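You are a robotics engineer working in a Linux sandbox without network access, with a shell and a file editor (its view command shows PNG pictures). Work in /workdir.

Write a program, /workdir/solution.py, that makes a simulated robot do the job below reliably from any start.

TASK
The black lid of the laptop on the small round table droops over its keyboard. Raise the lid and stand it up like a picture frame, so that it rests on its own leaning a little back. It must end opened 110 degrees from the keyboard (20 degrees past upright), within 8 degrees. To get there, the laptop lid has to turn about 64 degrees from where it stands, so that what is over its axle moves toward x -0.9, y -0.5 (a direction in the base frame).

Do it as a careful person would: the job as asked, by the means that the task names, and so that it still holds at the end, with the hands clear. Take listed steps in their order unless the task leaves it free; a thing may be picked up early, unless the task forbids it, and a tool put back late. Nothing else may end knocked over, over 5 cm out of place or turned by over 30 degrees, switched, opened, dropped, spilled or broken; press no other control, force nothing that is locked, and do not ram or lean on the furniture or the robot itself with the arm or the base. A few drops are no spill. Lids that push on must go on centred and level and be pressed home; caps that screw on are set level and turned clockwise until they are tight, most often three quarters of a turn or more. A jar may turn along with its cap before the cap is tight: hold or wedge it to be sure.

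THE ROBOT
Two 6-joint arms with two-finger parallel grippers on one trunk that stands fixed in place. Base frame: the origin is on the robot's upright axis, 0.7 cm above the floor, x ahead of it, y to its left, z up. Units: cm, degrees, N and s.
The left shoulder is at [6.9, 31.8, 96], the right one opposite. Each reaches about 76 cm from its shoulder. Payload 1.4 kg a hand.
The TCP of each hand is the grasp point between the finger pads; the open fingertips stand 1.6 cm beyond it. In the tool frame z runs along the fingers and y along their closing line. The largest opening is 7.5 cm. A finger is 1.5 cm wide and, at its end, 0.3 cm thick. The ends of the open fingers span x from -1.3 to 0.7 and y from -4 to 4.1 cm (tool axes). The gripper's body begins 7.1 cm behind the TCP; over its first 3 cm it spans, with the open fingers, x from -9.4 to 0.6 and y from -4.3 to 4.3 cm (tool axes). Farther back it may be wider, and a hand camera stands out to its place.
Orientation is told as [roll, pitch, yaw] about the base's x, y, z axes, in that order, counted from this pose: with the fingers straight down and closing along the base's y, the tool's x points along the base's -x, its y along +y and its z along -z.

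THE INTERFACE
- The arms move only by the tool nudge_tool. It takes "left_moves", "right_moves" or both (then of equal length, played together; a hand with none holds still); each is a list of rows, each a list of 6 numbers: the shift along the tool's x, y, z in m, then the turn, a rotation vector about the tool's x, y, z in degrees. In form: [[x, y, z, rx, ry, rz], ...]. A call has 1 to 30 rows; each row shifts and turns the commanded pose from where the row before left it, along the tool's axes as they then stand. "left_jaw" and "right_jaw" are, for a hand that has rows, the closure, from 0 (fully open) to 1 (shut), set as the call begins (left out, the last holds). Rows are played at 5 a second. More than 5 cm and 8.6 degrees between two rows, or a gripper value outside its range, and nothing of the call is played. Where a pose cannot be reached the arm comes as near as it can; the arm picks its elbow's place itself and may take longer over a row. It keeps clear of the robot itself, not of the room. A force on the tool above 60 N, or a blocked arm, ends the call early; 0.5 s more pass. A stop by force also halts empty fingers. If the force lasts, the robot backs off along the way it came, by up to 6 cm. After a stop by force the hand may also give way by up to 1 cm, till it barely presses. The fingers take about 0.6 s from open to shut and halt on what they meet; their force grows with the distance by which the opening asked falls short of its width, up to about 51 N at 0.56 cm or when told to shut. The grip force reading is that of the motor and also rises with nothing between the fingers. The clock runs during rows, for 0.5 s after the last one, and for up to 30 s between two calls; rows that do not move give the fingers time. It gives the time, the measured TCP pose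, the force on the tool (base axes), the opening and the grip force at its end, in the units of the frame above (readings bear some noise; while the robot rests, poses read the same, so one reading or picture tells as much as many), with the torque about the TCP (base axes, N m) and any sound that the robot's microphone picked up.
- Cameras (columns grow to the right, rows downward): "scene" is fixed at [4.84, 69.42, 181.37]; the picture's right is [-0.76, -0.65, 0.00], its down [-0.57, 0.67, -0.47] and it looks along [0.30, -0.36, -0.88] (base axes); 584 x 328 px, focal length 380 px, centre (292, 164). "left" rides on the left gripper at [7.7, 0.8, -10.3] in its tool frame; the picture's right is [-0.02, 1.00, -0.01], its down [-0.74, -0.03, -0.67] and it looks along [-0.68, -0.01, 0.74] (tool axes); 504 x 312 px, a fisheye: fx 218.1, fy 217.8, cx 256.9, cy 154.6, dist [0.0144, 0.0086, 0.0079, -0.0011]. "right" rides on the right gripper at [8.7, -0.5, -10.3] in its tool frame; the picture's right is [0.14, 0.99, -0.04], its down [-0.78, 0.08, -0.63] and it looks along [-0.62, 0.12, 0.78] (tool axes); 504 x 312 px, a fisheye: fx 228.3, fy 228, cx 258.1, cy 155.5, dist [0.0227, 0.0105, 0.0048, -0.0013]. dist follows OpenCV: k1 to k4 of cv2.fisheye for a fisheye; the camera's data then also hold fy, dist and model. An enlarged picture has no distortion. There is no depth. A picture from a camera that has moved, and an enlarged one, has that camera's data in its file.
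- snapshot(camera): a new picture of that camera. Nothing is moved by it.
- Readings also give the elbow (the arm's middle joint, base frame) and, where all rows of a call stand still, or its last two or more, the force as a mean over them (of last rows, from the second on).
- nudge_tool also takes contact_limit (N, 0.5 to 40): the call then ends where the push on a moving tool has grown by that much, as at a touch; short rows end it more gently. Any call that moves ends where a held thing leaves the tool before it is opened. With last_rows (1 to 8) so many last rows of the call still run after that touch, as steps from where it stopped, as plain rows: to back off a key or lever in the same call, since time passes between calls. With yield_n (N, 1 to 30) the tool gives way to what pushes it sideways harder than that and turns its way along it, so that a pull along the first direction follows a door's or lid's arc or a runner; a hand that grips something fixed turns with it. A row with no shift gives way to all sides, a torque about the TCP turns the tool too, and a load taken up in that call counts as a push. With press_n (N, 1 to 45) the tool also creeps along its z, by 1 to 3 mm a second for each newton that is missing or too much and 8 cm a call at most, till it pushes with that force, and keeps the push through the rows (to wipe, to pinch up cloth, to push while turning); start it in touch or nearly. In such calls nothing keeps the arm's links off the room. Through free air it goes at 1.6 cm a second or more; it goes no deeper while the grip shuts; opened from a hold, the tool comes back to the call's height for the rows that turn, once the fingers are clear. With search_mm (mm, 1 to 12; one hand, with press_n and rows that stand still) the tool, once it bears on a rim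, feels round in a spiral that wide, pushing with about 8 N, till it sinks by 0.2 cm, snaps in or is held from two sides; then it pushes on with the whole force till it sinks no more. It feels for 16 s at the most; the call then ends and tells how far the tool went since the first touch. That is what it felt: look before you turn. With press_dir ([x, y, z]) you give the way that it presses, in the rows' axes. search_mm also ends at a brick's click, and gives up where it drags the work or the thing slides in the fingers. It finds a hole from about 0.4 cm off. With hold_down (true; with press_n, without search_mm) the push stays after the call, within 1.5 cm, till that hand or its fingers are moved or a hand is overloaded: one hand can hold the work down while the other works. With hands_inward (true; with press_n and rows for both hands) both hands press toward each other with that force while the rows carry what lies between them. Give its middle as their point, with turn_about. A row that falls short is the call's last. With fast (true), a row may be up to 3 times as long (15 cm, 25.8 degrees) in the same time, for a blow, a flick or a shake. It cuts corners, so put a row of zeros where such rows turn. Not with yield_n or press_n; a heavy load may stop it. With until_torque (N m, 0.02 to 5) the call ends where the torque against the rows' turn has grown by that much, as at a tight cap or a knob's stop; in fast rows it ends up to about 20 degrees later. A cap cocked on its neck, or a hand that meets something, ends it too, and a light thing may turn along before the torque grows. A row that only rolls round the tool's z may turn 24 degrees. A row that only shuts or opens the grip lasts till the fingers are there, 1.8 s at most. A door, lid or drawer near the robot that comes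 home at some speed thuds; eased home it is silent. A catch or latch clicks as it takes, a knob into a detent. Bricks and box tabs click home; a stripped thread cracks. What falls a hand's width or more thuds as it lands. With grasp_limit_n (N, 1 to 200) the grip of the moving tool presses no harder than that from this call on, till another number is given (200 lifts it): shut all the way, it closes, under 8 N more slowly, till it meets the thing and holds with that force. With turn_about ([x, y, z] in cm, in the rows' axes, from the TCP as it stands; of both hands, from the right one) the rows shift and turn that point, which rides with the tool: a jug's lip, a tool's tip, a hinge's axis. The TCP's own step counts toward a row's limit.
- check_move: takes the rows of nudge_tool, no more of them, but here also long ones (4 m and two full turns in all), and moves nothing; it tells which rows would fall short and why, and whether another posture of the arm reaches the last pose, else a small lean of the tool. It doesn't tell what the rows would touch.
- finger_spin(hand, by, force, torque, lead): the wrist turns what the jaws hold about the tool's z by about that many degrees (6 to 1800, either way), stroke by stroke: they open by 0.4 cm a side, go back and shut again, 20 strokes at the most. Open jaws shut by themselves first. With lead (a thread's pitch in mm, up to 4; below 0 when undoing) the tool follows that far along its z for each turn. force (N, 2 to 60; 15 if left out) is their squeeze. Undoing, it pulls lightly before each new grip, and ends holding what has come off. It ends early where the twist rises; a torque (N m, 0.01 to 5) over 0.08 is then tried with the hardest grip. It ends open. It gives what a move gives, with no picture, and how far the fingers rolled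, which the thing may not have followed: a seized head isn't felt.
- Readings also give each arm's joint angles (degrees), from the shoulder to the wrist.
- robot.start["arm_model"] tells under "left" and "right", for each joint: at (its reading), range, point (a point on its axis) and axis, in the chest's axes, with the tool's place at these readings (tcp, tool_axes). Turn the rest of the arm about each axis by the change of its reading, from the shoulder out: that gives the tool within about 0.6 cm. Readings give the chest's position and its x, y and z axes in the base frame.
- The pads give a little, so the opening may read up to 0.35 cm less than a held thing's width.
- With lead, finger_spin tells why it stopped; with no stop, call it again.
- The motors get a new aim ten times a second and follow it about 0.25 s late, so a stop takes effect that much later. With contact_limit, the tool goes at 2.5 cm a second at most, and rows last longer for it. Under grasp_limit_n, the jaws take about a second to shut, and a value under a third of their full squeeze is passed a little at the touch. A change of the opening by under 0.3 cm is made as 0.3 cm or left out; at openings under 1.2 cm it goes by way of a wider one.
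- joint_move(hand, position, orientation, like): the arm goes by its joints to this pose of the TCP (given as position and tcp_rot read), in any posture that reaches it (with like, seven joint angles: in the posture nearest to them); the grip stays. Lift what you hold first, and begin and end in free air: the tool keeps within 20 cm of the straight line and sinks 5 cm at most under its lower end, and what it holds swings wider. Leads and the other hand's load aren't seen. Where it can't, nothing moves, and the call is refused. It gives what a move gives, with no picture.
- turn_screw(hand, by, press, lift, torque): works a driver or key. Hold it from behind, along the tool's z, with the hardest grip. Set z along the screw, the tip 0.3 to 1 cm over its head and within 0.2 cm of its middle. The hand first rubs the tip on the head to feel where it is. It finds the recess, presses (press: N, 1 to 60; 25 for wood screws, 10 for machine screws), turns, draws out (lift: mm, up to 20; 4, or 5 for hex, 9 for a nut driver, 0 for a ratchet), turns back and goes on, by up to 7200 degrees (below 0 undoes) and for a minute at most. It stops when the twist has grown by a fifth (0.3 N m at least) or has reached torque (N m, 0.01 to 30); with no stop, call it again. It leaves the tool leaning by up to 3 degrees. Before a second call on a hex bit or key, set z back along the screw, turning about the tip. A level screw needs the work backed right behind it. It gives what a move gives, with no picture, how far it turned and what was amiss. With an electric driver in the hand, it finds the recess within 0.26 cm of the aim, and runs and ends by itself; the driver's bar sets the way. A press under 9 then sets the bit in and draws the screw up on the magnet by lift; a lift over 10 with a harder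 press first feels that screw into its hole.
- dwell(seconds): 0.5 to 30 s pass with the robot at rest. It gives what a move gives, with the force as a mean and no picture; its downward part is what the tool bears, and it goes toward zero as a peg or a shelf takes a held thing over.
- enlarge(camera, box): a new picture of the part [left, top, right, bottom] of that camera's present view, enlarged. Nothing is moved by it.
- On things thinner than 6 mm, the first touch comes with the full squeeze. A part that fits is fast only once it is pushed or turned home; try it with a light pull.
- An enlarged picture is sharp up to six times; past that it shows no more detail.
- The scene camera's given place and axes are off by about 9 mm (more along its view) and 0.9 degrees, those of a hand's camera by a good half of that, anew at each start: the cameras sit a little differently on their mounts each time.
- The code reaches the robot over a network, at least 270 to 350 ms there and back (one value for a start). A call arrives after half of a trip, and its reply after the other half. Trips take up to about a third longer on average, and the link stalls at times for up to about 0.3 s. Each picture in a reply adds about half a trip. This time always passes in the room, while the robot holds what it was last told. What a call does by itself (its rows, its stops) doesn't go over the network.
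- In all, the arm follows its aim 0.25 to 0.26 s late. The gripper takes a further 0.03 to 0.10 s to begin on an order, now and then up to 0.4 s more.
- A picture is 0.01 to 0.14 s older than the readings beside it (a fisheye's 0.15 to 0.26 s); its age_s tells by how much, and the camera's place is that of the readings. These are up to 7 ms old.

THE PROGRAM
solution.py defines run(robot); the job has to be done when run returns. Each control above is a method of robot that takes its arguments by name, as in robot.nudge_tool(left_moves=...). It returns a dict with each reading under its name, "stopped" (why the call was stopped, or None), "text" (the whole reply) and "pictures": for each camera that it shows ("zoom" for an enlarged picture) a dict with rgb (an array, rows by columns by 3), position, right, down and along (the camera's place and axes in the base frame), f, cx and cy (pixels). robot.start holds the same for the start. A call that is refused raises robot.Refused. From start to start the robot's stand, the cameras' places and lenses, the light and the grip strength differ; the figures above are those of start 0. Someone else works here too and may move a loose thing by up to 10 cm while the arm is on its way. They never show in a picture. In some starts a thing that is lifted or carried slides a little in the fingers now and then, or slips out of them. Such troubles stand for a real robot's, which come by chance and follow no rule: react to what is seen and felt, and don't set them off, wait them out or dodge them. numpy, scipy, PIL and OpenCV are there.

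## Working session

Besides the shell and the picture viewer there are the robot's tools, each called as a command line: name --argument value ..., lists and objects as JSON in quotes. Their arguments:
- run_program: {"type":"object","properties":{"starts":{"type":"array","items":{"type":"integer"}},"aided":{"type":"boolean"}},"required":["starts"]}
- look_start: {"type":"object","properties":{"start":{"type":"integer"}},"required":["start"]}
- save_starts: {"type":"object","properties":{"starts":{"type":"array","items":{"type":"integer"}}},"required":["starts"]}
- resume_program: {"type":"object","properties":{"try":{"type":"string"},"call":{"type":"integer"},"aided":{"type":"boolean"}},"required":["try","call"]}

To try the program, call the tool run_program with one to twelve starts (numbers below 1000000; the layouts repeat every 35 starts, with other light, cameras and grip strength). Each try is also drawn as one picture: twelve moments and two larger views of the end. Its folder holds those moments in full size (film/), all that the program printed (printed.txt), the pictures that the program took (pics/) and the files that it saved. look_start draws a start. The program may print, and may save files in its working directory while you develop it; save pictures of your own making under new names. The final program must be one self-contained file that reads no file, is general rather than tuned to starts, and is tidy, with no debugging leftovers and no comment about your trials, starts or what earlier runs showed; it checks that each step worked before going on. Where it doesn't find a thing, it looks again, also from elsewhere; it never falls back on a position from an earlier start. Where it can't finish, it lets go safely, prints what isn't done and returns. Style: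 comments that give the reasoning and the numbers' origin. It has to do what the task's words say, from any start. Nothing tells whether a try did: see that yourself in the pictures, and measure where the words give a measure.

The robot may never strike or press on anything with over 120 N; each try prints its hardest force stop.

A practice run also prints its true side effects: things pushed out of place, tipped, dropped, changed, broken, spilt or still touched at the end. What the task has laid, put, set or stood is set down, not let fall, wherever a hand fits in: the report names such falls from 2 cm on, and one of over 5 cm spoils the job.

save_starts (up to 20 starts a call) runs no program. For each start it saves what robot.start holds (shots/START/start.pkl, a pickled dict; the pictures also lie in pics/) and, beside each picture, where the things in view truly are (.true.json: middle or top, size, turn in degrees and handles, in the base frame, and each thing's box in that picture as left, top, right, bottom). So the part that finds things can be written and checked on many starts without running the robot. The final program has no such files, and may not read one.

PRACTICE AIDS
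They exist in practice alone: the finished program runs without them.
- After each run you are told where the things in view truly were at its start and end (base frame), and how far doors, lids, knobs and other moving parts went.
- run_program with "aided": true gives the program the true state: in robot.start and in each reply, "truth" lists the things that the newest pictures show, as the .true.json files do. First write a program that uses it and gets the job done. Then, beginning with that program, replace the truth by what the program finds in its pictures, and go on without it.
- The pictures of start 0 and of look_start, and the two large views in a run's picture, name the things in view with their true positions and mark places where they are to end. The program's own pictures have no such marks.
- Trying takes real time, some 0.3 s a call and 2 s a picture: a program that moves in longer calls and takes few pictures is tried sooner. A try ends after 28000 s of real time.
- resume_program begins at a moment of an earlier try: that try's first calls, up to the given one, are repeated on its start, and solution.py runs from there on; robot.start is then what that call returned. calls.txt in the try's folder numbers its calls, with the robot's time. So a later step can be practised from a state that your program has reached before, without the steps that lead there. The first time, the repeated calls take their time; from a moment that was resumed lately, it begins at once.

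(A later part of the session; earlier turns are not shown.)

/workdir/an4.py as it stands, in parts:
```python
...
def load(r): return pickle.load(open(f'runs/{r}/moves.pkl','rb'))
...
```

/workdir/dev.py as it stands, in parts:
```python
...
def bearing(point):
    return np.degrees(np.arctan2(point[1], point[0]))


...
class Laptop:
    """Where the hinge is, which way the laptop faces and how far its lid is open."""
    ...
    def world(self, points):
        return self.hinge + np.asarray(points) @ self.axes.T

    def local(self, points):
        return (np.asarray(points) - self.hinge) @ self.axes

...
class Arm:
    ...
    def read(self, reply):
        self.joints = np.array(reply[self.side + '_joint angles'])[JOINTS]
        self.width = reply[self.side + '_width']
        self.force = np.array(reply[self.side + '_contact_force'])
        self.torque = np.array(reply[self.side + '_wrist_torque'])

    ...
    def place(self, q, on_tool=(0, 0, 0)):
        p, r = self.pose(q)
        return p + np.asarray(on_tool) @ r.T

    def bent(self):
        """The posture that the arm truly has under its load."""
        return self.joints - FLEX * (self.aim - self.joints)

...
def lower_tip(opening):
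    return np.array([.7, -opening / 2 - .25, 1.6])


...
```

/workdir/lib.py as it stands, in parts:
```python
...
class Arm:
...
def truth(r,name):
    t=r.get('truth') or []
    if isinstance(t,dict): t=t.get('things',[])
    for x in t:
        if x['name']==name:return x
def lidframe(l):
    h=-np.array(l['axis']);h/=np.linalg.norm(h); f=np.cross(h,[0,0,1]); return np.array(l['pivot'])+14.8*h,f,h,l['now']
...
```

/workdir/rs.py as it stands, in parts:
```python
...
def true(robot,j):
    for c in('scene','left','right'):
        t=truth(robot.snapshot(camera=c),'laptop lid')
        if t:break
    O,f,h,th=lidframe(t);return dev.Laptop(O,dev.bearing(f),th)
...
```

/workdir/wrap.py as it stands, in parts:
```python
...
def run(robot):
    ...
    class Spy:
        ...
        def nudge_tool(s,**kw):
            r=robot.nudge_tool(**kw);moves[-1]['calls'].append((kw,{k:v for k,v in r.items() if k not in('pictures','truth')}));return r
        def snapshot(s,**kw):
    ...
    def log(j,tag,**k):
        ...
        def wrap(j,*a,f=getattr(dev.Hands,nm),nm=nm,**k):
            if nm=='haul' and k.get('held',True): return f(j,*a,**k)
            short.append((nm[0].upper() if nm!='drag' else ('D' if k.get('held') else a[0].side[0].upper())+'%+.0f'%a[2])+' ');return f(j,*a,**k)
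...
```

View /workdir/pics/cab1.png

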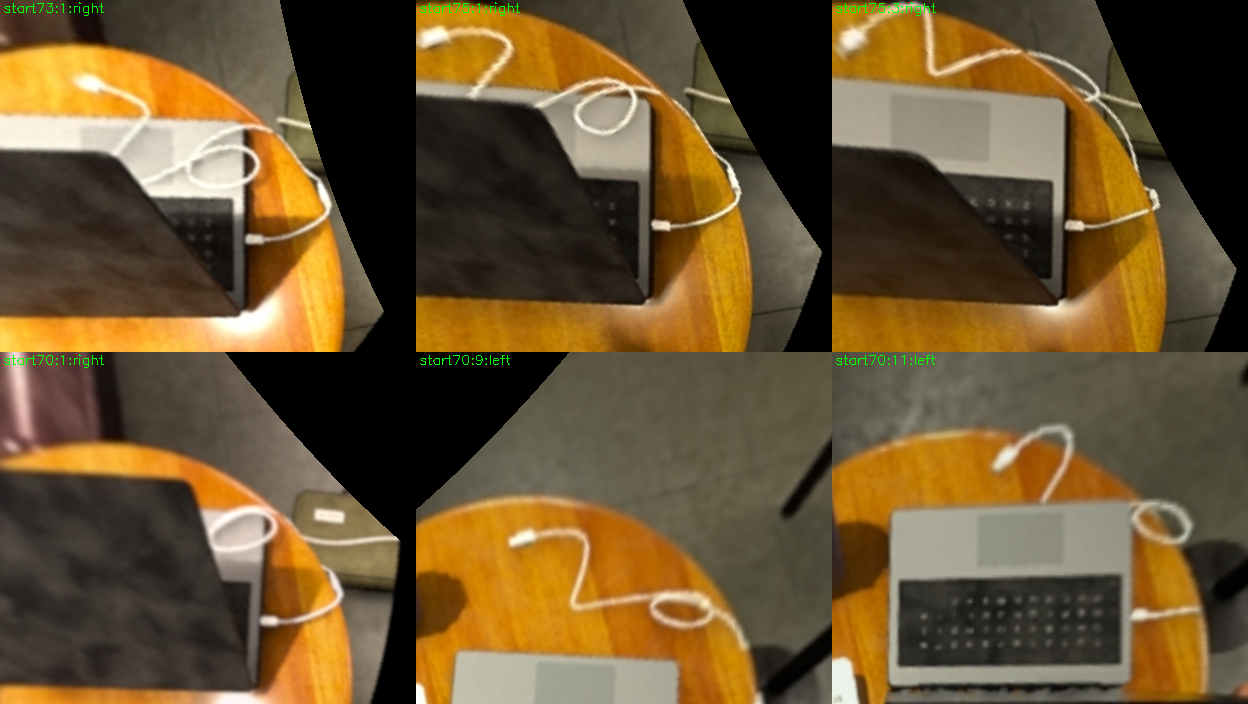

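```bash
cd /workdir && cat > an13.py <<'EOF'
import pickle,sys,numpy as np,dev
np.set_printoptions(precision=1,suppress=True,linewidth=200)
d='runs/'+sys.argv[1];st,moves=pickle.load(open(d+'/moves.pkl','rb'));data=pickle.load(open(d+'/data.pkl','rb'))
H=dev.Laptop.of(data[0]['true']);R=dev.Arm(st,'right');a,b=int(sys.argv[2]),int(sys.argv[3])
f=lambda v:' '.join('%.1f'%x for x in v)
for i,m in enumerate(moves):
    if a<=m['line']<=b and 'right' in m['goals']:
        r=m['calls'][-1][1];R.read(r);R.aim=m['goals']['right']
        print(i,m['line'],'t%.0f'%r['time'],'aim',f(H.local(R.place(R.aim,dev.lower_tip(R.width)))),'| tip',f(H.local(R.place(R.bent(),dev.lower_tip(R.width)))),'| cam',f(H.local(R.place(R.bent(),dev.CAMERA))),'w%.1f'%R.width,*(['| cable',f(H.local(r['cable']['centre']))] if r.get('cable') else []))
EOF
python an13.py 047_start75 3 5; python an13.py 047_start75 28 29;  python an13.py 047_start73 21 22; python - <<'EOF'
s=open('/workdir/wrap.py').read()
s=s.replace("""if k not in('pictures','truth')}));return r""","""if k not in('pictures','truth')}|dict(cable=truth(r,'usb cable'),lid=truth(r,'laptop lid'))));return r""")
open('/workdir/wrap.py','w').write(s)
EOF
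grep -n "def truth" -A6 lib.py
```

```text
10 3 t42 aim 13.1 -21.1 5.2 | tip 13.0 -21.2 5.9 | cam 1.5 -31.5 9.0 w0.0
11 3 t44 aim 14.6 -15.1 3.7 | tip 14.4 -15.2 4.6 | cam 2.9 -25.5 7.7 w0.0
12 3 t45 aim 15.1 -11.1 2.4 | tip 15.3 -11.2 3.1 | cam 3.8 -21.5 6.0 w0.0
13 3 t48 aim 11.1 -13.7 -9.5 | tip 15.2 -11.4 1.5 | cam 3.7 -21.7 4.6 w0.0
19 4 t60 aim 15.1 -11.1 2.5 | tip 14.6 -11.3 1.3 | cam 3.1 -21.6 4.8 w0.0
20 4 t63 aim 15.1 -11.1 2.2 | tip 15.0 -11.3 1.7 | cam 6.3 -24.2 4.2 w0.0
21 4 t66 aim 9.5 -14.6 -8.0 | tip 14.4 -11.3 1.4 | cam 6.1 -24.4 4.1 w0.0
22 5 t68 aim 9.7 -14.6 -7.9 | tip 14.7 -11.4 1.4 | cam 6.7 -24.8 3.9 w0.0
45 28 t99 aim -1.2 -15.4 -12.3 | tip 14.2 -10.6 2.9 | cam 8.0 -25.4 5.1 w7.2
46 29 t102 aim 14.3 -12.7 -2.2 | tip 16.2 -11.5 1.3 | cam 8.1 -25.4 3.8 w7.5
47 29 t104 aim 15.1 -11.1 2.5 | tip 14.4 -10.9 1.6 | cam 4.9 -23.2 4.0 w0.0
50 29 t110 aim 15.1 -11.1 1.5 | tip 15.2 -11.1 1.5 | cam 3.6 -21.3 4.7 w0.0
51 29 t111 aim 15.1 -11.1 3.0 | tip 14.5 -11.0 1.4 | cam 3.1 -21.2 5.0 w0.0
52 29 t112 aim 15.1 -14.1 4.5 | tip 15.1 -14.0 3.3 | cam 3.5 -24.2 6.6 w0.0
53 29 t115 aim 13.1 -26.1 11.5 | tip 13.1 -26.1 10.2 | cam 1.6 -36.2 13.8 w0.0
54 29 t118 aim 12.6 -22.0 22.4 | tip 12.7 -22.0 21.6 | cam 2.9 -34.0 24.4 w0.0
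55 29 t120 aim 6.4 -22.5 39.2 | tip 6.5 -22.4 38.7 | cam -2.2 -34.2 44.5 w0.0
38 21 t88 aim -3.0 -14.1 -11.2 | tip 16.9 -11.7 0.8 | cam 11.1 -26.6 3.7 w7.3
39 22 t91 aim 15.4 -12.7 -2.3 | tip 17.0 -11.8 0.8 | cam 10.2 -26.2 3.8 w7.5
40 22 t93 aim 16.0 -11.2 2.0 | tip 15.8 -11.1 2.3 | cam 7.8 -24.5 4.7 w0.1
43 22 t98 aim 16.0 -11.2 1.0 | tip 16.2 -10.9 1.8 | cam 5.1 -21.6 5.0 w0.1
44 22 t99 aim 16.0 -11.2 2.5 | tip 15.6 -11.0 1.1 | cam 4.6 -21.7 4.6 w0.1
45 22 t101 aim 16.0 -14.2 4.0 | tip 15.9 -14.0 2.9 | cam 4.8 -24.6 6.4 w0.1
46 22 t103 aim 14.0 -26.2 11.0 | tip 13.9 -26.2 9.8 | cam 2.8 -36.8 13.4 w0.0
47 22 t106 aim 13.6 -22.4 21.2 | tip 13.6 -22.5 20.4 | cam 3.9 -34.4 24.1 w0.0
48 22 t109 aim 8.2 -23.3 37.8 | tip 8.3 -23.4 36.8 | cam -0.7 -34.7 43.2 w0.0
58:def truth(r,name):
59-    t=r.get('truth') or []
60-    if isinstance(t,dict): t=t.get('things',[])
61-    for x in t:
62-        if x['name']==name:return x
63-def lidframe(l):
64-    h=-np.array(l['axis']);h/=np.linalg.norm(h); f=np.cross(h,[0,0,1]); return np.array(l['pivot'])+14.8*h,f,h,l['now']
```

```bash
cd /workdir && cat > x2.py <<'EOF'
import sys; sys.path.insert(0,'/workdir')
import wrap, dev
def run(robot):
    old=dev.Job.step
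    def step(j):
        old(j);return False
    dev.Job.step=step
    wrap.run(robot)
EOF
cp x2.py solution.py
```

```text
(no output)
```

run_program --starts '[75]' --aided true

```text
start 75: the program ran to its end; ended at 123 s after 68 calls; force stops 0; side effects: none; picture: runs/048_start75/film.png
truly, at the start (base frame, cm): laptop lid middle [58.7, 5.0, 84.9], turned to 51.5 degrees (shut 0.0, open 130.0); parts carton middle [47.8, 35.6, 78.8], turned 116.0 degrees; parts box lid middle [51.5, 26.9, 79.0], turned 126.0 degrees; small parts box middle [51.5, 26.9, 76.8], turned 126.0 degrees; small screwdriver middle [26.5, 17.1, 75.1], turned -46.0 degrees; water bottle middle [67.0, 28.9, 88.0], turned 143.0 degrees; adapter lead middle [60.7, -16.6, 74.6]; small screwdriver middle [31.8, 4.7, 75.1], turned 44.0 degrees; bottle cap middle [67.0, 28.9, 102.8], turned 143.0 degrees; laptop middle [63.6, 4.6, 75.1], turned 175.0 degrees; supplies carton middle [28.4, -63.0, 62.0], turned 98.0 degrees
truly, at the end (base frame, cm): laptop lid middle [56.3, 5.2, 86.3], turned to 66.0 degrees (shut 0.0, open 130.0); bottle cap middle [67.0, 28.9, 102.8], turned 143.0 degrees; laptop cable plug middle [59.4, -10.7, 75.2], turned 174.0 degrees; adapter lead middle [60.4, -16.7, 74.5]; water bottle middle [67.0, 28.9, 88.0], turned 143.0 degrees; parts box lid middle [51.5, 26.9, 79.0], turned 126.0 degrees; usb adapter middle [64.2, -19.3, 70.3], turned 8.0 degrees; laptop middle [63.7, 4.4, 75.1], turned 174.0 degrees
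truly, parts that move: laptop lid turns from 0 (shut) to 130 (open) degrees: 51.5 at the start, 51.2 to 66 on the way, 66 at the end
Done: the lid stands at 67 degrees.
T0 52(0 0)0|W 52(0 0)0|66(0 0)-1| err 0.5 0.2 0.7 0.1 1.0 sh 0.85 cpu 18
```

```bash
cd /workdir && python an13.py 048_start75 0 40 | cut -d'|' -f1,2,4 | sed 's/aim[^|]*|//'
```

```text
0 0 t3  tip 2.0 -28.8 19.8 | cable 22.5 -7.0 -1.1
1 0 t5  tip 7.6 -16.4 37.7 | cable 22.5 -7.0 -1.1
4 1 t18  tip 7.9 -19.3 38.4 | cable 22.5 -7.0 -1.1
5 1 t20  tip 8.1 -22.1 38.2 | cable 22.5 -7.0 -1.1
8 2 t32  tip 11.7 -22.2 22.0 | cable 22.5 -7.0 -1.1
9 2 t34  tip 10.9 -25.3 12.2 | cable 22.5 -7.0 -1.1
10 3 t40  tip 12.9 -21.3 5.9 | cable 22.5 -7.0 -1.1
11 3 t41  tip 14.2 -15.4 4.4 | cable 22.5 -7.0 -1.1
12 3 t43  tip 15.0 -11.2 3.1 | cable 22.5 -7.0 -1.1
13 3 t46  tip 14.8 -11.4 1.4 | cable 22.5 -7.0 -1.1
19 4 t58  tip 14.3 -11.3 1.2 | cable 22.5 -7.0 -1.1
20 4 t61  tip 14.8 -11.3 1.9 | cable 22.5 -7.0 -1.1
21 4 t64  tip 14.0 -11.4 1.3 | cable 22.5 -7.0 -1.1
22 5 t65  tip 14.7 -11.4 1.4 | cable 22.5 -7.0 -1.1
23 6 t66  tip 15.4 -11.6 1.4 | cable 22.5 -7.0 -1.1
24 7 t68  tip 16.2 -11.9 1.5 | cable 22.5 -7.0 -1.1
25 8 t69  tip 16.8 -12.1 1.7 | cable 22.5 -7.0 -1.1
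26 9 t71  tip 16.8 -12.0 1.7 | cable 22.5 -7.0 -1.1
27 10 t72  tip 16.7 -11.8 1.7 | cable 22.5 -7.0 -1.1
28 11 t73  tip 16.8 -11.8 1.6 | cable 22.5 -7.0 -1.1
29 12 t75  tip 16.4 -11.5 1.8 | cable 22.7 -7.4 -1.2
30 13 t76  tip 14.3 -10.4 2.2 | cable 23.0 -7.7 -0.5
31 14 t78  tip 12.3 -9.8 2.3 | cable 25.3 -8.8 -1.8
32 15 t79  tip 12.2 -9.8 2.2 | cable 25.4 -8.9 -1.9
33 16 t80  tip 15.8 -11.6 1.8 | cable 25.3 -9.0 -2.6
34 17 t82  tip 16.1 -12.0 1.5 | cable 25.3 -9.0 -2.7
35 18 t83  tip 16.1 -11.8 1.6 | cable 25.2 -9.0 -2.7
36 19 t84  tip 15.7 -11.4 1.7 | cable 25.3 -9.0 -2.6
37 20 t86  tip 16.0 -11.8 1.6 | cable 25.3 -9.0 -2.6
38 21 t87  tip 14.1 -11.1 1.6 | cable 25.3 -9.0 -2.5
39 22 t89  tip 13.4 -10.6 1.8 | cable 25.3 -9.1 -2.5
40 23 t90  tip 14.0 -10.7 2.0 | cable 25.3 -9.1 -2.5
41 24 t91  tip 14.4 -10.7 2.1 | cable 25.3 -9.1 -2.5
42 25 t92  tip 14.2 -10.7 2.2 | cable 25.4 -9.1 -2.4
43 26 t94  tip 14.0 -10.5 2.4 | cable 25.5 -9.3 -2.5
44 27 t95  tip 13.7 -10.4 2.7 | cable 25.6 -9.5 -2.6
45 28 t98  tip 16.4 -11.8 1.3 | cable 25.6 -9.6 -3.2
46 28 t100  tip 14.8 -11.1 2.5 | cable 25.6 -9.6 -3.2
49 28 t106  tip 15.0 -11.2 1.4 | cable 25.6 -9.6 -3.2
50 28 t107  tip 14.4 -11.1 1.4 | cable 25.6 -9.6 -3.2
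51 28 t108  tip 14.9 -14.2 3.5 | cable 25.6 -9.6 -3.2
52 28 t111  tip 12.8 -26.1 10.3 | cable 25.6 -9.6 -3.2
53 28 t114  tip 12.6 -22.1 21.4 | cable 25.6 -9.6 -3.2
54 28 t116  tip 6.6 -22.8 38.5 | cable 25.6 -9.6 -3.2
```

```bash
cd /workdir && cat > an14.py <<'EOF'
import pickle,sys,numpy as np,dev
from lib import lidframe
d='runs/'+sys.argv[1];st,moves=pickle.load(open(d+'/moves.pkl','rb'));data=pickle.load(open(d+'/data.pkl','rb'));log=open(d+'/log.txt').read().splitlines()+['end']
H=dev.Laptop.of(data[0]['true']);R=dev.Arm(st,'right');a,b=int(sys.argv[2]),int(sys.argv[3]);thr=float(sys.argv[4]) if len(sys.argv)>4 else -1
f=lambda v:' '.join('%.1f'%x for x in v).replace('-0.0','0').replace('0.0','0');c0=t0=last=None
for i,m in enumerate(moves):
    if not m['calls']: continue
    r=m['calls'][-1][1];R.read(r);R.aim=m['goals'].get('right',m['before']['right'][0])
    if not r.get('lid'): continue
    O,ff,h,th=lidframe(r['lid']);L=dev.Laptop(O,dev.bearing(ff),th);t=dev.bearing(L.local(r['lid']['handles'][0])[::2])-th;t0=t if t0 is None else t0
    c=H.local(r['cable']['centre']) if r.get('cable') else None
    if c0 is None: c0=c
    c=np.zeros(3) if c is None else c-c0
    if a<=m['line']<=b and (last is None or np.linalg.norm(c-last)>thr):
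        last=c;print(i,' '.join(log[m['line']].split()[:5]),'| lid %.0f tilt %.0f roll %.0f'%(th,t-t0,np.degrees(h[2])),f((H.local(L.world(dev.CENTRE))-dev.CENTRE)[:2]),'y%.0f'%(L.yaw-H.yaw),'| tip',f(L.local(R.place(R.bent(),dev.lower_tip(R.width)))),'| cable',f(c))
EOF
python an14.py 048_start75 7 29
```

```text
24 wedge s 320 heave 1 | lid 51 tilt 0 roll -0 0.1 0 y0 | tip 16.1 -11.9 1.5 | cable 0 0 0
25 wedge s 340 heave 3 | lid 51 tilt 0 roll -0 0.1 0 y0 | tip 16.7 -12.1 1.7 | cable 0 0 0
26 wedge s 340 heave 6 | lid 51 tilt 0 roll -0 0.1 0 y0 | tip 16.7 -12.0 1.7 | cable 0 0 0
27 wedge s 340 heave 9 | lid 51 tilt 0 roll -0 0.1 0 y0 | tip 16.6 -11.8 1.7 | cable 0 0 0
28 wedge s 340 heave 12 | lid 51 tilt 0 roll -0 0.1 0 y0 | tip 16.7 -11.9 1.6 | cable 0 0 0
29 wedge s 340 heave 15 | lid 52 tilt 1 roll -0 0 0 y0 | tip 16.4 -11.5 1.8 | cable 0.2 -0.5 -0.1
30 wedge s 360 heave 17 | lid 54 tilt 4 roll -0 0 0 y0 | tip 14.3 -10.4 2.2 | cable 0.5 -0.8 0.6
31 wedge s 380 heave 15 | lid 54 tilt 6 roll -0 -0.1 0 y0 | tip 12.4 -9.7 2.3 | cable 2.8 -1.9 -0.7
32 wedge s 400 heave 11 | lid 56 tilt 6 roll -0 -0.1 0 y0 | tip 12.3 -9.8 2.2 | cable 2.9 -1.9 -0.8
33 wedge s 420 heave 8 | lid 56 tilt 1 roll -0 0.1 -0.1 y-1 | tip 15.8 -11.5 1.8 | cable 2.8 -2.1 -1.5
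34 wedge s 420 heave 11 | lid 56 tilt 0 roll -0 0.2 -0.3 y-1 | tip 16.1 -11.6 1.5 | cable 2.8 -2.1 -1.6
35 wedge s 420 heave 14 | lid 56 tilt 0 roll -0 0.2 -0.3 y-1 | tip 16.1 -11.4 1.6 | cable 2.7 -2.1 -1.6
36 wedge s 420 heave 16 | lid 56 tilt 1 roll -0 0.2 -0.3 y-1 | tip 15.7 -11.1 1.7 | cable 2.8 -2.1 -1.5
37 wedge s 440 heave 18 | lid 57 tilt 1 roll -0 0.2 -0.3 y-1 | tip 16.0 -11.5 1.6 | cable 2.8 -2.1 -1.5
38 wedge s 440 heave 21 | lid 60 tilt 2 roll -0 0.2 -0.3 y-1 | tip 14.1 -10.8 1.6 | cable 2.8 -2.1 -1.4
39 wedge s 460 heave 21 | lid 62 tilt 4 roll -0 0.1 -0.3 y-1 | tip 13.5 -10.3 1.8 | cable 2.8 -2.2 -1.4
40 wedge s 480 heave 20 | lid 64 tilt 4 roll -0 0.1 -0.3 y-1 | tip 14.1 -10.3 2.0 | cable 2.8 -2.2 -1.4
41 wedge s 500 heave 19 | lid 65 tilt 4 roll -0 0.1 -0.3 y-1 | tip 14.5 -10.3 2.1 | cable 2.8 -2.2 -1.4
42 wedge s 520 heave 19 | lid 65 tilt 5 roll -0 0.1 -0.3 y-1 | tip 14.3 -10.4 2.2 | cable 2.9 -2.1 -1.3
43 wedge s 540 heave 19 | lid 66 tilt 6 roll -0 0.1 -0.3 y-1 | tip 14.1 -10.2 2.4 | cable 3.0 -2.3 -1.4
44 wedge s 560 heave 18 | lid 66 tilt 7 roll -0 0 -0.3 y-1 | tip 13.9 -10.1 2.7 | cable 3.1 -2.5 -1.5
45 sight 66(0 0)-1 err [0.5 | lid 66 tilt 0 roll -0 0.2 -0.3 y-1 | tip 16.4 -11.4 1.3 | cable 3.1 -2.6 -2.1
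46 sight 66(0 0)-1 err [0.5 | lid 66 tilt 0 roll -0 0.2 -0.3 y-1 | tip 14.8 -10.8 2.5 | cable 3.1 -2.6 -2.1
47 sight 66(0 0)-1 err [0.5 | lid 66 tilt 0 roll -0 0.2 -0.3 y-1 | tip 14.7 -10.8 2.3 | cable 3.1 -2.6 -2.1
48 sight 66(0 0)-1 err [0.5 | lid 66 tilt 0 roll -0 0.2 -0.3 y-1 | tip 14.7 -10.8 2.3 | cable 3.1 -2.6 -2.1
49 sight 66(0 0)-1 err [0.5 | lid 66 tilt 0 roll -0 0.2 -0.3 y-1 | tip 15.0 -10.9 1.4 | cable 3.1 -2.6 -2.1
50 sight 66(0 0)-1 err [0.5 | lid 66 tilt 0 roll -0 0.2 -0.3 y-1 | tip 14.5 -10.8 1.4 | cable 3.1 -2.6 -2.1
51 sight 66(0 0)-1 err [0.5 | lid 66 tilt 0 roll -0 0.2 -0.3 y-1 | tip 15.0 -13.9 3.5 | cable 3.1 -2.6 -2.1
52 sight 66(0 0)-1 err [0.5 | lid 66 tilt 0 roll -0 0.2 -0.3 y-1 | tip 13.1 -25.8 10.3 | cable 3.1 -2.6 -2.1
53 sight 66(0 0)-1 err [0.5 | lid 66 tilt 0 roll -0 0.2 -0.3 y-1 | tip 12.8 -21.9 21.4 | cable 3.1 -2.6 -2.1
54 sight 66(0 0)-1 err [0.5 | lid 66 tilt 0 roll -0 0.2 -0.3 y-1 | tip 6.9 -22.7 38.5 | cable 3.1 -2.6 -2.1
55 sight 66(0 0)-1 err [0.5 | lid 66 tilt 0 roll -0 0.2 -0.3 y-1 | tip 6.9 -22.7 38.5 | cable 3.1 -2.6 -2.1
56 sight 66(0 0)-1 err [0.5 | lid 66 tilt 0 roll -0 0.2 -0.3 y-1 | tip 6.9 -22.7 38.5 | cable 0 0 0
```

```bash
cd /workdir && python - <<'EOF'
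import glob,json,pickle,numpy as np,dev
from lib import lidframe
rows={}
for d in sorted(glob.glob('runs/0[3-9]*_start*')):
    try: data=pickle.load(open(d+'/data.pkl','rb'));H=dev.Laptop.of(data[0]['true'])
    except Exception: continue
    for x in data[:3]:
        g={e['name']:e for t in x['things'] for e in (t or [])}
        if 'usb cable' in g: rows[int(d.split('start')[1])]=H.local(g['usb cable']['centre'])
for p in glob.glob('shots/*/pics/*.true.json'):
    t=json.load(open(p));t=t.get('things',t) if isinstance(t,dict) else t;g={e['name']:e for e in t}
    if 'usb cable' in g and 'laptop lid' in g:
        O,f,h,th=lidframe(g['laptop lid']);rows[int(p.split('/')[1])]=dev.Laptop(O,dev.bearing(f),th).local(g['usb cable']['centre'])
print(' '.join('%d:%.1f,%.0f'%(k,v[0],v[1]) for k,v in sorted(rows.items(),key=lambda x:x[1][0])))
EOF
grep -n -v -E "^(wedge|drag)" runs/047_start78/log.txt | cut -c1-100 | sed -n 8,50p; cat an8.py
```

```text
3:19.1,-10 73:19.1,-10 38:19.1,-10 17:19.6,-11 53:19.7,-10 18:19.7,-10 74:19.9,-10 51:20.0,-10 16:20.0,-10 0:20.2,-9 70:20.2,-9 76:20.3,-9 20:20.3,-10 23:20.4,-8 6:20.4,-9 58:20.5,-8 72:20.5,-10 2:20.5,-10 37:20.5,-10 71:20.5,-9 36:20.5,-9 1:20.5,-9 34:20.6,-9 69:20.6,-9 9:20.8,-9 44:20.8,-9 79:20.8,-9 28:20.9,-8 15:21.0,-9 27:21.2,-9 42:21.3,-8 77:21.3,-8 30:21.3,-8 14:21.3,-9 31:21.4,-9 21:21.5,-9 57:22.0,-9 22:22.0,-9 24:22.3,-9 75:22.5,-7 54:22.6,-9 46:22.6,-7 11:22.6,-7 25:22.8,-8 12:22.8,-8 29:23.0,-8 68:23.1,-8 13:23.3,-8 45:24.3,-7 78:24.3,-8 8:24.3,-8
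27:straddled skew 72 est 67 r 225 w7.5 0.0 F [1. 0. 2.] [-4. -0. 14.]
38:off  w7.5 0.0 F [ 1. -1. -1.] [ 4. -2. 11.]
39:sight 64(-7 0)13 err [ 0.1 -0.5 -0.3 -0.3 -1.3] shares [0.29 0.58 0.83]
40:sight 64(-7 0)13 err [ 0.3 -0.6 -0.3 -0.6 -2. ] shares [0.64 0.82]
41:seated st -1 f 145 h -116 z 9 w0.0 0.0 F [ 2. -3.  3.] [-3. -1. 14.]
42:straddled skew 56 est 63 r 226 w7.5 0.0 F [ 7. -3.  2.] [-2. -1. 28.]
43:pull s 50 T 0 est 64 r 229 f -0 h -1 z -3 w7.5 0.0 F [-0.  1.  1.] [ 2. -1. 32.]
44:pull s 46 T 3 est 65 r 228 f -0 h -2 z -3 w7.5 0.0 F [-0.  3.  3.] [-5.  0. 34.]
45:pull s 50 T 7 est 65 r 228 f -0 h -1 z -3 w5.5 0.0 F [10. -4.  8.] [-5. -0. 33.]
46:pull s 51 T 12 est 66 r 229 f -1 h -3 z -4 w5.4 0.0 F [ 8. -1. 11.] [-1. -1. 33.]
47:pull s 52 T 16 est 67 r 231 f -1 h -3 z -4 w5.4 0.0 F [ 5.  5. 12.] [-0. -1. 33.]
48:pull s 52 T 20 est 68 r 230 f -1 h -3 z -3 w5.3 0.0 F [ 8.  3. 13.] [-5.  0. 34.]
49:pull s 53 T 23 est 70 r 229 f -1 h -3 z -4 w5.2 0.0 F [ 7.  5. 11.] [-6.  1. 33.]
50:pull s 51 T 25 est 72 r 230 f -1 h -2 z -4 w4.9 0.0 F [ 6.  3. 12.] [-5. -1. 32.]
51:pull s 49 T 26 est 76 r 229 f -2 h -3 z -4 w4.3 0.0 F [ 8.  1. 13.] [-7.  0. 32.]
52:pull s 45 T 26 est 80 r 229 f -1 h -3 z -4 w3.7 0.0 F [ 3.  9. 11.] [-2. -1. 33.]
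53:pull s 40 T 24 est 82 r 228 f -1 h -3 z -4 w3.5 0.0 F [5. 1. 9.] [-0. -1. 32.]
54:pull s 36 T 25 est 88 r 227 f -1 h -3 z -4 w2.9 0.0 F [1. 5. 9.] [ 1. -1. 34.]
55:pull s 31 T 22 est 91 r 228 f -1 h -3 z -3 w2.6 0.0 F [ 9. -2.  8.] [-5.  0. 33.]
56:pull s 27 T 22 est 92 r 228 f -0 h -3 z -4 w2.5 0.0 F [8. 0. 8.] [-2.  0. 33.]
57:pull s 26 T 25 est 93 r 227 f -1 h -1 z -3 w2.4 0.0 F [7. 0. 5.] [-9.  2. 32.]
58:pull s 26 T 30 est 93 r 228 f -1 h -1 z -4 w2.4 0.0 F [2. 5. 5.] [-7.  1. 32.]
59:pull s 26 T 34 est 93 r 228 f -1 h -1 z -3 w2.4 0.0 F [2. 5. 6.] [ 2.  1. 32.]
60:pull s 26 T 39 est 93 r 230 f -2 h -1 z -4 w2.3 0.0 F [ 6. -1.  9.] [-8.  2. 31.]
61:pull s 26 T 44 est 93 r 232 f -3 h -0 z -4 w2.3 0.0 F [-0.  9.  5.] [-11.   0.  31.]
62:pull s 26 T 49 est 94 r 232 f -1 h -1 z -2 w2.3 0.0 F [ 6.  3. 10.] [-14.   3.  31.]
63:pull s 26 T 53 est 94 r 233 f -3 h 0 z -4 w2.2 0.0 F [ 6.  4. 13.] [-7.  1. 32.]
64:pull s 25 T 56 est 96 r 233 f -3 h -1 z -4 w2.0 0.0 F [ 5.  6. 13.] [-2.  2. 31.]
65:pull s 24 T 58 est 96 r 234 f -3 h -1 z -5 w1.9 0.0 F [ 6.  5. 14.] [-2. -1. 31.]
66:pull s 24 T 56 est 97 r 233 f -1 h -3 z -4 w1.9 0.0 F [ 5.  6. 16.] [-1. -1. 31.]
67:pull s 23 T 57 est 98 r 234 f -1 h -3 z -4 w1.7 0.0 F [ 4.  6. 16.] [ 1. -1. 32.]
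68:pull s 22 T 57 est 98 r 233 f 0 h -3 z -3 w1.7 0.0 F [ 4.  7. 16.] [-13.   2.  31.]
69:pull s 22 T 59 est 98 r 234 f -1 h -2 z -4 w1.7 0.0 F [ 5.  4. 19.] [-7.  0. 31.]
70:pull s 22 T 57 est 98 r 234 f -1 h -3 z -4 w1.7 0.0 F [ 3.  6. 17.] [-5.  0. 31.]
71:pull s 22 T 56 est 100 r 234 f -0 h -2 z -3 w1.6 0.0 F [ 3.  6. 17.] [ 1. -1. 31.]
72:pull s 21 T 58 est 100 r 235 f -1 h -3 z -3 w1.6 0.0 F [ 2.  8. 17.] [ 2. -1. 31.]
73:pull s 20 T 56 est 100 r 234 f -1 h -2 z -4 w1.5 0.0 F [ 3.  7. 18.] [-8.  0. 31.]
74:pull s 20 T 58 est 100 r 234 f -1 h -2 z -4 w1.5 0.0 F [ 3.  6. 18.] [-9.  0. 31.]
75:pull s 20 T 58 est 101 r 233 f -1 h -2 z -3 w1.5 0.0 F [ 3.  4. 19.] [-8. -0. 31.]
76:pull s 20 T 60 est 101 r 234 f -1 h -2 z -4 w1.4 0.0 F [-0.  9. 17.] [-4. -1. 32.]
77:pull s 19 T 59 est 102 r 234 f -1 h -1 z -4 w1.4 0.0 F [ 1.  7. 17.] [-8.  0. 32.]
78:pull s 19 T 58 est 102 r 234 f -1 h -3 z -4 w1.3 0.0 F [ 0.  7. 18.] [ 2. -2. 33.]
79:pull s 18 T 59 est 102 r 234 f -1 h -3 z -4 w1.3 0.0 F [ 2.  7. 18.] [ 2. -2. 31.]
import pickle,sys,numpy as np,dev
np.set_printoptions(suppress=True,linewidth=200)
S=lambda v:' '.join('%.0f'%x for x in v)
r,a,b=sys.argv[1],int(sys.argv[2]),int(sys.argv[3])
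st,M=pickle.load(open(f'runs/{r}/moves.pkl','rb'))
for i,m in enumerate(M):
    if not a<=m['line']<b or not m['calls']:continue
    kw,rep=m['calls'][-1]
    print(i,m['line'],'t%.0f'%rep['time'],{k:(round(v,2)) for k,v in kw.items() if 'moves' not in k},'n',len(kw.get('left_moves') or kw['right_moves']),*[f"{s[0]} aim {S(q)} j {S(np.array(rep[s+'_joint angles'])[dev.JOINTS])} w{rep[s+'_width']}" for s,q in m['goals'].items()],(rep['stopped'] or '')[:60])
```

```bash
cd /workdir && python an8.py 047_start78 55 62 | cut -c1-170; grep -n "" runs/047_start78/log.txt | cut -c1-80 | sed -n '84,125p'; cat an9.py
```

```text
110 55 t243 {'grasp_limit_n': 29.15, 'left_jaw': 1.0} n 3 l aim 55 65 26 62 100 -49 j 53 62 25 56 100 -50 w2.47 r aim -1 93 31 57 76 -17 j -1 81 25 56 62 -14 w0.0 
111 56 t244 {'grasp_limit_n': 37.45, 'left_jaw': 1.0} n 2 l aim 55 65 26 61 103 -49 j 53 63 22 58 100 -50 w2.39 r aim -1 93 31 58 76 -17 j -1 80 26 55 62 -14 w0.0 
112 57 t246 {'grasp_limit_n': 40.0, 'left_jaw': 1.0} n 2 l aim 56 64 26 61 104 -49 j 53 62 24 56 101 -50 w2.42 r aim -1 93 31 56 76 -18 j -1 81 25 56 62 -14 w0.0 
113 58 t247 {'grasp_limit_n': 41.38, 'left_jaw': 1.0} n 3 l aim 57 63 31 61 102 -48 j 53 62 23 57 101 -50 w2.39 r aim -1 93 30 55 77 -18 j -1 81 24 56 62 -14 w0.0 
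114 59 t248 {'grasp_limit_n': 42.87, 'left_jaw': 1.0} n 3 l aim 58 64 32 64 100 -48 j 54 61 26 56 101 -50 w2.34 r aim -1 93 30 53 77 -18 j -1 81 25 56 61 -14 w0.0 
115 60 t249 {'grasp_limit_n': 44.48, 'left_jaw': 1.0} n 3 l aim 58 65 33 67 99 -47 j 54 61 26 56 101 -50 w2.29 r aim -1 93 30 51 77 -18 j -1 81 26 55 61 -13 w0.0 
116 61 t251 {'grasp_limit_n': 46.22, 'left_jaw': 1.0} n 4 l aim 59 66 35 70 97 -46 j 54 63 22 59 102 -50 w2.26 r aim -1 93 30 49 77 -18 j -1 82 23 56 61 -13 w0.0 
84:pull s 16 T 62 est 106 r 234 f -0 h -3 z -4 w0.9 0.0 F [ 0.  6. 20.] [-1. -3.
85:pull s 15 T 63 est 106 r 235 f 0 h -3 z -3 w0.9 0.0 F [ 2.  5. 20.] [ 3. -1. 
86:pull s 15 T 62 est 106 r 234 f -0 h -3 z -3 w0.9 0.0 F [-0.  8. 18.] [-1. -2.
87:pull s 15 T 62 est 107 r 233 f 0 h -0 z -3 w0.9 0.0 F [-2.  7. 19.] [-6. -2. 
88:pull s 15 T 65 est 107 r 234 f 0 h -3 z -3 w0.9 0.0 F [ 1.  6. 19.] [ 4. -1. 
89:pull s 15 T 63 est 107 r 234 f -1 h -3 z -4 w0.9 0.0 F [-2.  9. 18.] [ 3. -2.
90:pull s 15 T 63 est 108 r 232 f -1 h -3 z -4 w0.8 0.0 F [-4.  9. 18.] [-8. -1.
91:pull s 14 T 65 est 108 r 232 f -0 h -1 z -3 w0.8 0.0 F [-0.  5. 19.] [-8.  1.
92:pull s 14 T 65 est 109 r 232 f -0 h -2 z -3 w0.8 0.0 F [-2.  7. 18.] [-2. -2.
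93:pull s 14 T 65 est 109 r 232 f -0 h -2 z -3 w0.7 0.0 F [-1.  4. 19.] [ 3. -4.
94:pull s 14 T 65 est 110 r 231 f -0 h -2 z -3 w0.7 0.0 F [-1.  5. 18.] [-9. -1.
95:pull s 14 T 65 est 110 r 231 f -0 h -2 z -4 w0.7 0.0 F [-1.  4. 18.] [-7. -1.
96:pull s 14 T 65 est 110 r 230 f -0 h -2 z -4 w0.7 0.0 F [ 0.  4. 20.] [-6. -1.
97:pull s 14 T 65 est 110 r 230 f -0 h -3 z -4 w0.7 0.0 F [-4.  8. 16.] [-6. -1.
98:pull s 14 T 65 est 110 r 231 f 0 h -3 z -3 w0.7 0.0 F [-4. 10. 15.] [ 2. -3. 
99:pull s 14 T 65 est 111 r 229 f 0 h -2 z -3 w0.7 0.0 F [-3.  7. 17.] [-8. -2. 
100:pull s 14 T 65 est 111 r 229 f -0 h -2 z -3 w0.7 0.0 F [-3.  8. 15.] [ 3. -3
101:ease est 114 w0.6 0.0 F [-6. 10. 12.] [ 0. -2. 31.]
102:ease est 115 w0.6 0.0 F [-7.  9. 12.] [-1. -2. 32.]
103:off  w7.5 0.0 F [-1.  0. -1.] [-2. -2. 33.]
104:sight 116(-7 0)12 err [ 0.7 -0.3 -0.3 -0.9  0.5] shares [0.24 0.72 0.72]
105:sight 116(-7 0)12 err [ 0.8 -0.4 -0.3 -0.1  0.5] shares [0.62 0.7 ]
106:seated st -1 f 141 h -117 z 8 w0.0 0.0 F [ 2. -3.  2.] [-1.  0. 16.]
107:straddled skew 3 est 117 r 212 w7.5 0.0 F [ 5. -5.  1.] [ 1. -0. 28.]
108:pinched  w0.6 0.0 F [-1. -1.  0.] [-3. -0. 28.]
109:guide l0 -0 l1 0 l2 -1 l3 -0 l4 0 l5 -1 lag 12 w0.5 0.0 F [-8.  9. -3.] [-4.
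110:guide l0 -1 l1 -0 l2 -1 l3 -3 l4 0 l5 -2 lag 22 w0.5 0.0 F [-11.   5.   0.] 
111:guide l0 -2 l1 -1 l2 0 l3 -5 l4 1 l5 -3 lag 18 w0.5 0.0 F [-12.   5.  -1.] [
112:guide l0 -2 l1 -1 l2 -1 l3 -7 l4 2 l5 -4 lag 17 w0.5 0.0 F [-8. -2.  3.] [-4
113:guide l0 -2 l1 -1 l2 -0 l3 -9 l4 3 l5 -4 lag 15 w0.5 0.0 F [-15.   8.  -2.] 
114:guide l0 -2 l1 -1 l2 0 l3 -11 l4 5 l5 -5 lag 14 w0.5 0.0 F [-15.   7.  -1.] 
115:guide l0 -2 l1 -1 l2 0 l3 -12 l4 7 l5 -6 lag 14 w0.5 0.0 F [-8. -3.  3.] [-3
116:guide l0 -3 l1 -1 l2 1 l3 -14 l4 8 l5 -6 lag 13 w0.5 0.0 F [-18.  11.  -1.] 
117:guide l0 -2 l1 -1 l2 0 l3 -15 l4 9 l5 -6 lag 10 w0.6 0.0 F [-18.  14.  -3.] 
118:off  w7.5 0.0 F [ 2. -2.  0.] [ 1. -1. 30.]
119:sight 112(-6 0)12 err [ 0.8 -0.3 -0.3 -1.   0.8] shares [0.25 0.57 0.67]
120:sight 112(-6 0)12 err [ 0.8 -0.4 -0.3 -0.7  1.1] shares [0.24 0.6 ]
121:straddled skew 4 est 114 r 212 w7.5 0.0 F [ 0.  4. -0.] [ 2. -0.  3.]
122:pinched  w0.6 0.0 F [-3.  4.  0.] [3. 0. 3.]
123:guide l0 -1 l1 0 l2 -0 l3 -2 l4 4 l5 -2 lag 6 w0.6 0.0 F [-6. -1.  1.] [3. 0
124:guide l0 -2 l1 0 l2 -0 l3 -2 l4 5 l5 -3 lag 8 w0.6 0.0 F [-6.  2.  0.] [ 2. 
125:guide l0 -2 l1 0 l2 0 l3 -3 l4 5 l5 -3 lag 6 w0.6 0.0 F [-5. -2.  5.] [ 2. -
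from rs import *
from dev import *
def balls(arm,q,w,off):
    c,r=arm.balls(q,w);_,_,P,X=arm.chain(q)
    a=P[3]+turn(X[2],off)@(P[2]-P[3])*np.cos(np.radians(off));c[12:17]=np.linspace(a,P[3],5);return c,r
r=sys.argv[1]
st,M=pickle.load(open(f'runs/{r}/moves.pkl','rb'));l,R=Arm(st,'left'),Arm(st,'right')
print(np.linalg.norm(np.diff(R.points,axis=0),axis=1),balls(R,R.at,0,13.8)[0][12],R.points[2])
for i,m in enumerate(M):
    if i not in eval(sys.argv[2]):continue
    for kw,rep in m['calls']:
        l.read(rep);R.read(rep)
        aim={s:m['goals'].get(s,m['before'][s][0]) for s in('left','right')}
        def w(ql,qr):
            a,ra=balls(l,ql,l.width,float(sys.argv[3]));b,rb=balls(R,qr,0,float(sys.argv[3]))
            E=np.linalg.norm(a[:,None]-b,axis=2)-ra[:,None]-rb;return '%.1f%s'%(E.min(),tuple(map(int,np.unravel_index(E.argmin(),E.shape))))
        print(i,m['line'],'mm',w(l.joints,R.joints),'am',w(aim['left'],R.joints),'ma',w(l.joints,aim['right']),'aa',w(aim['left'],aim['right']),'lag',S(aim['left']-l.joints),'w',l.width,'F',S(l.force),'|',S(R.force),(rep['stopped'] or '')[8:60])
```

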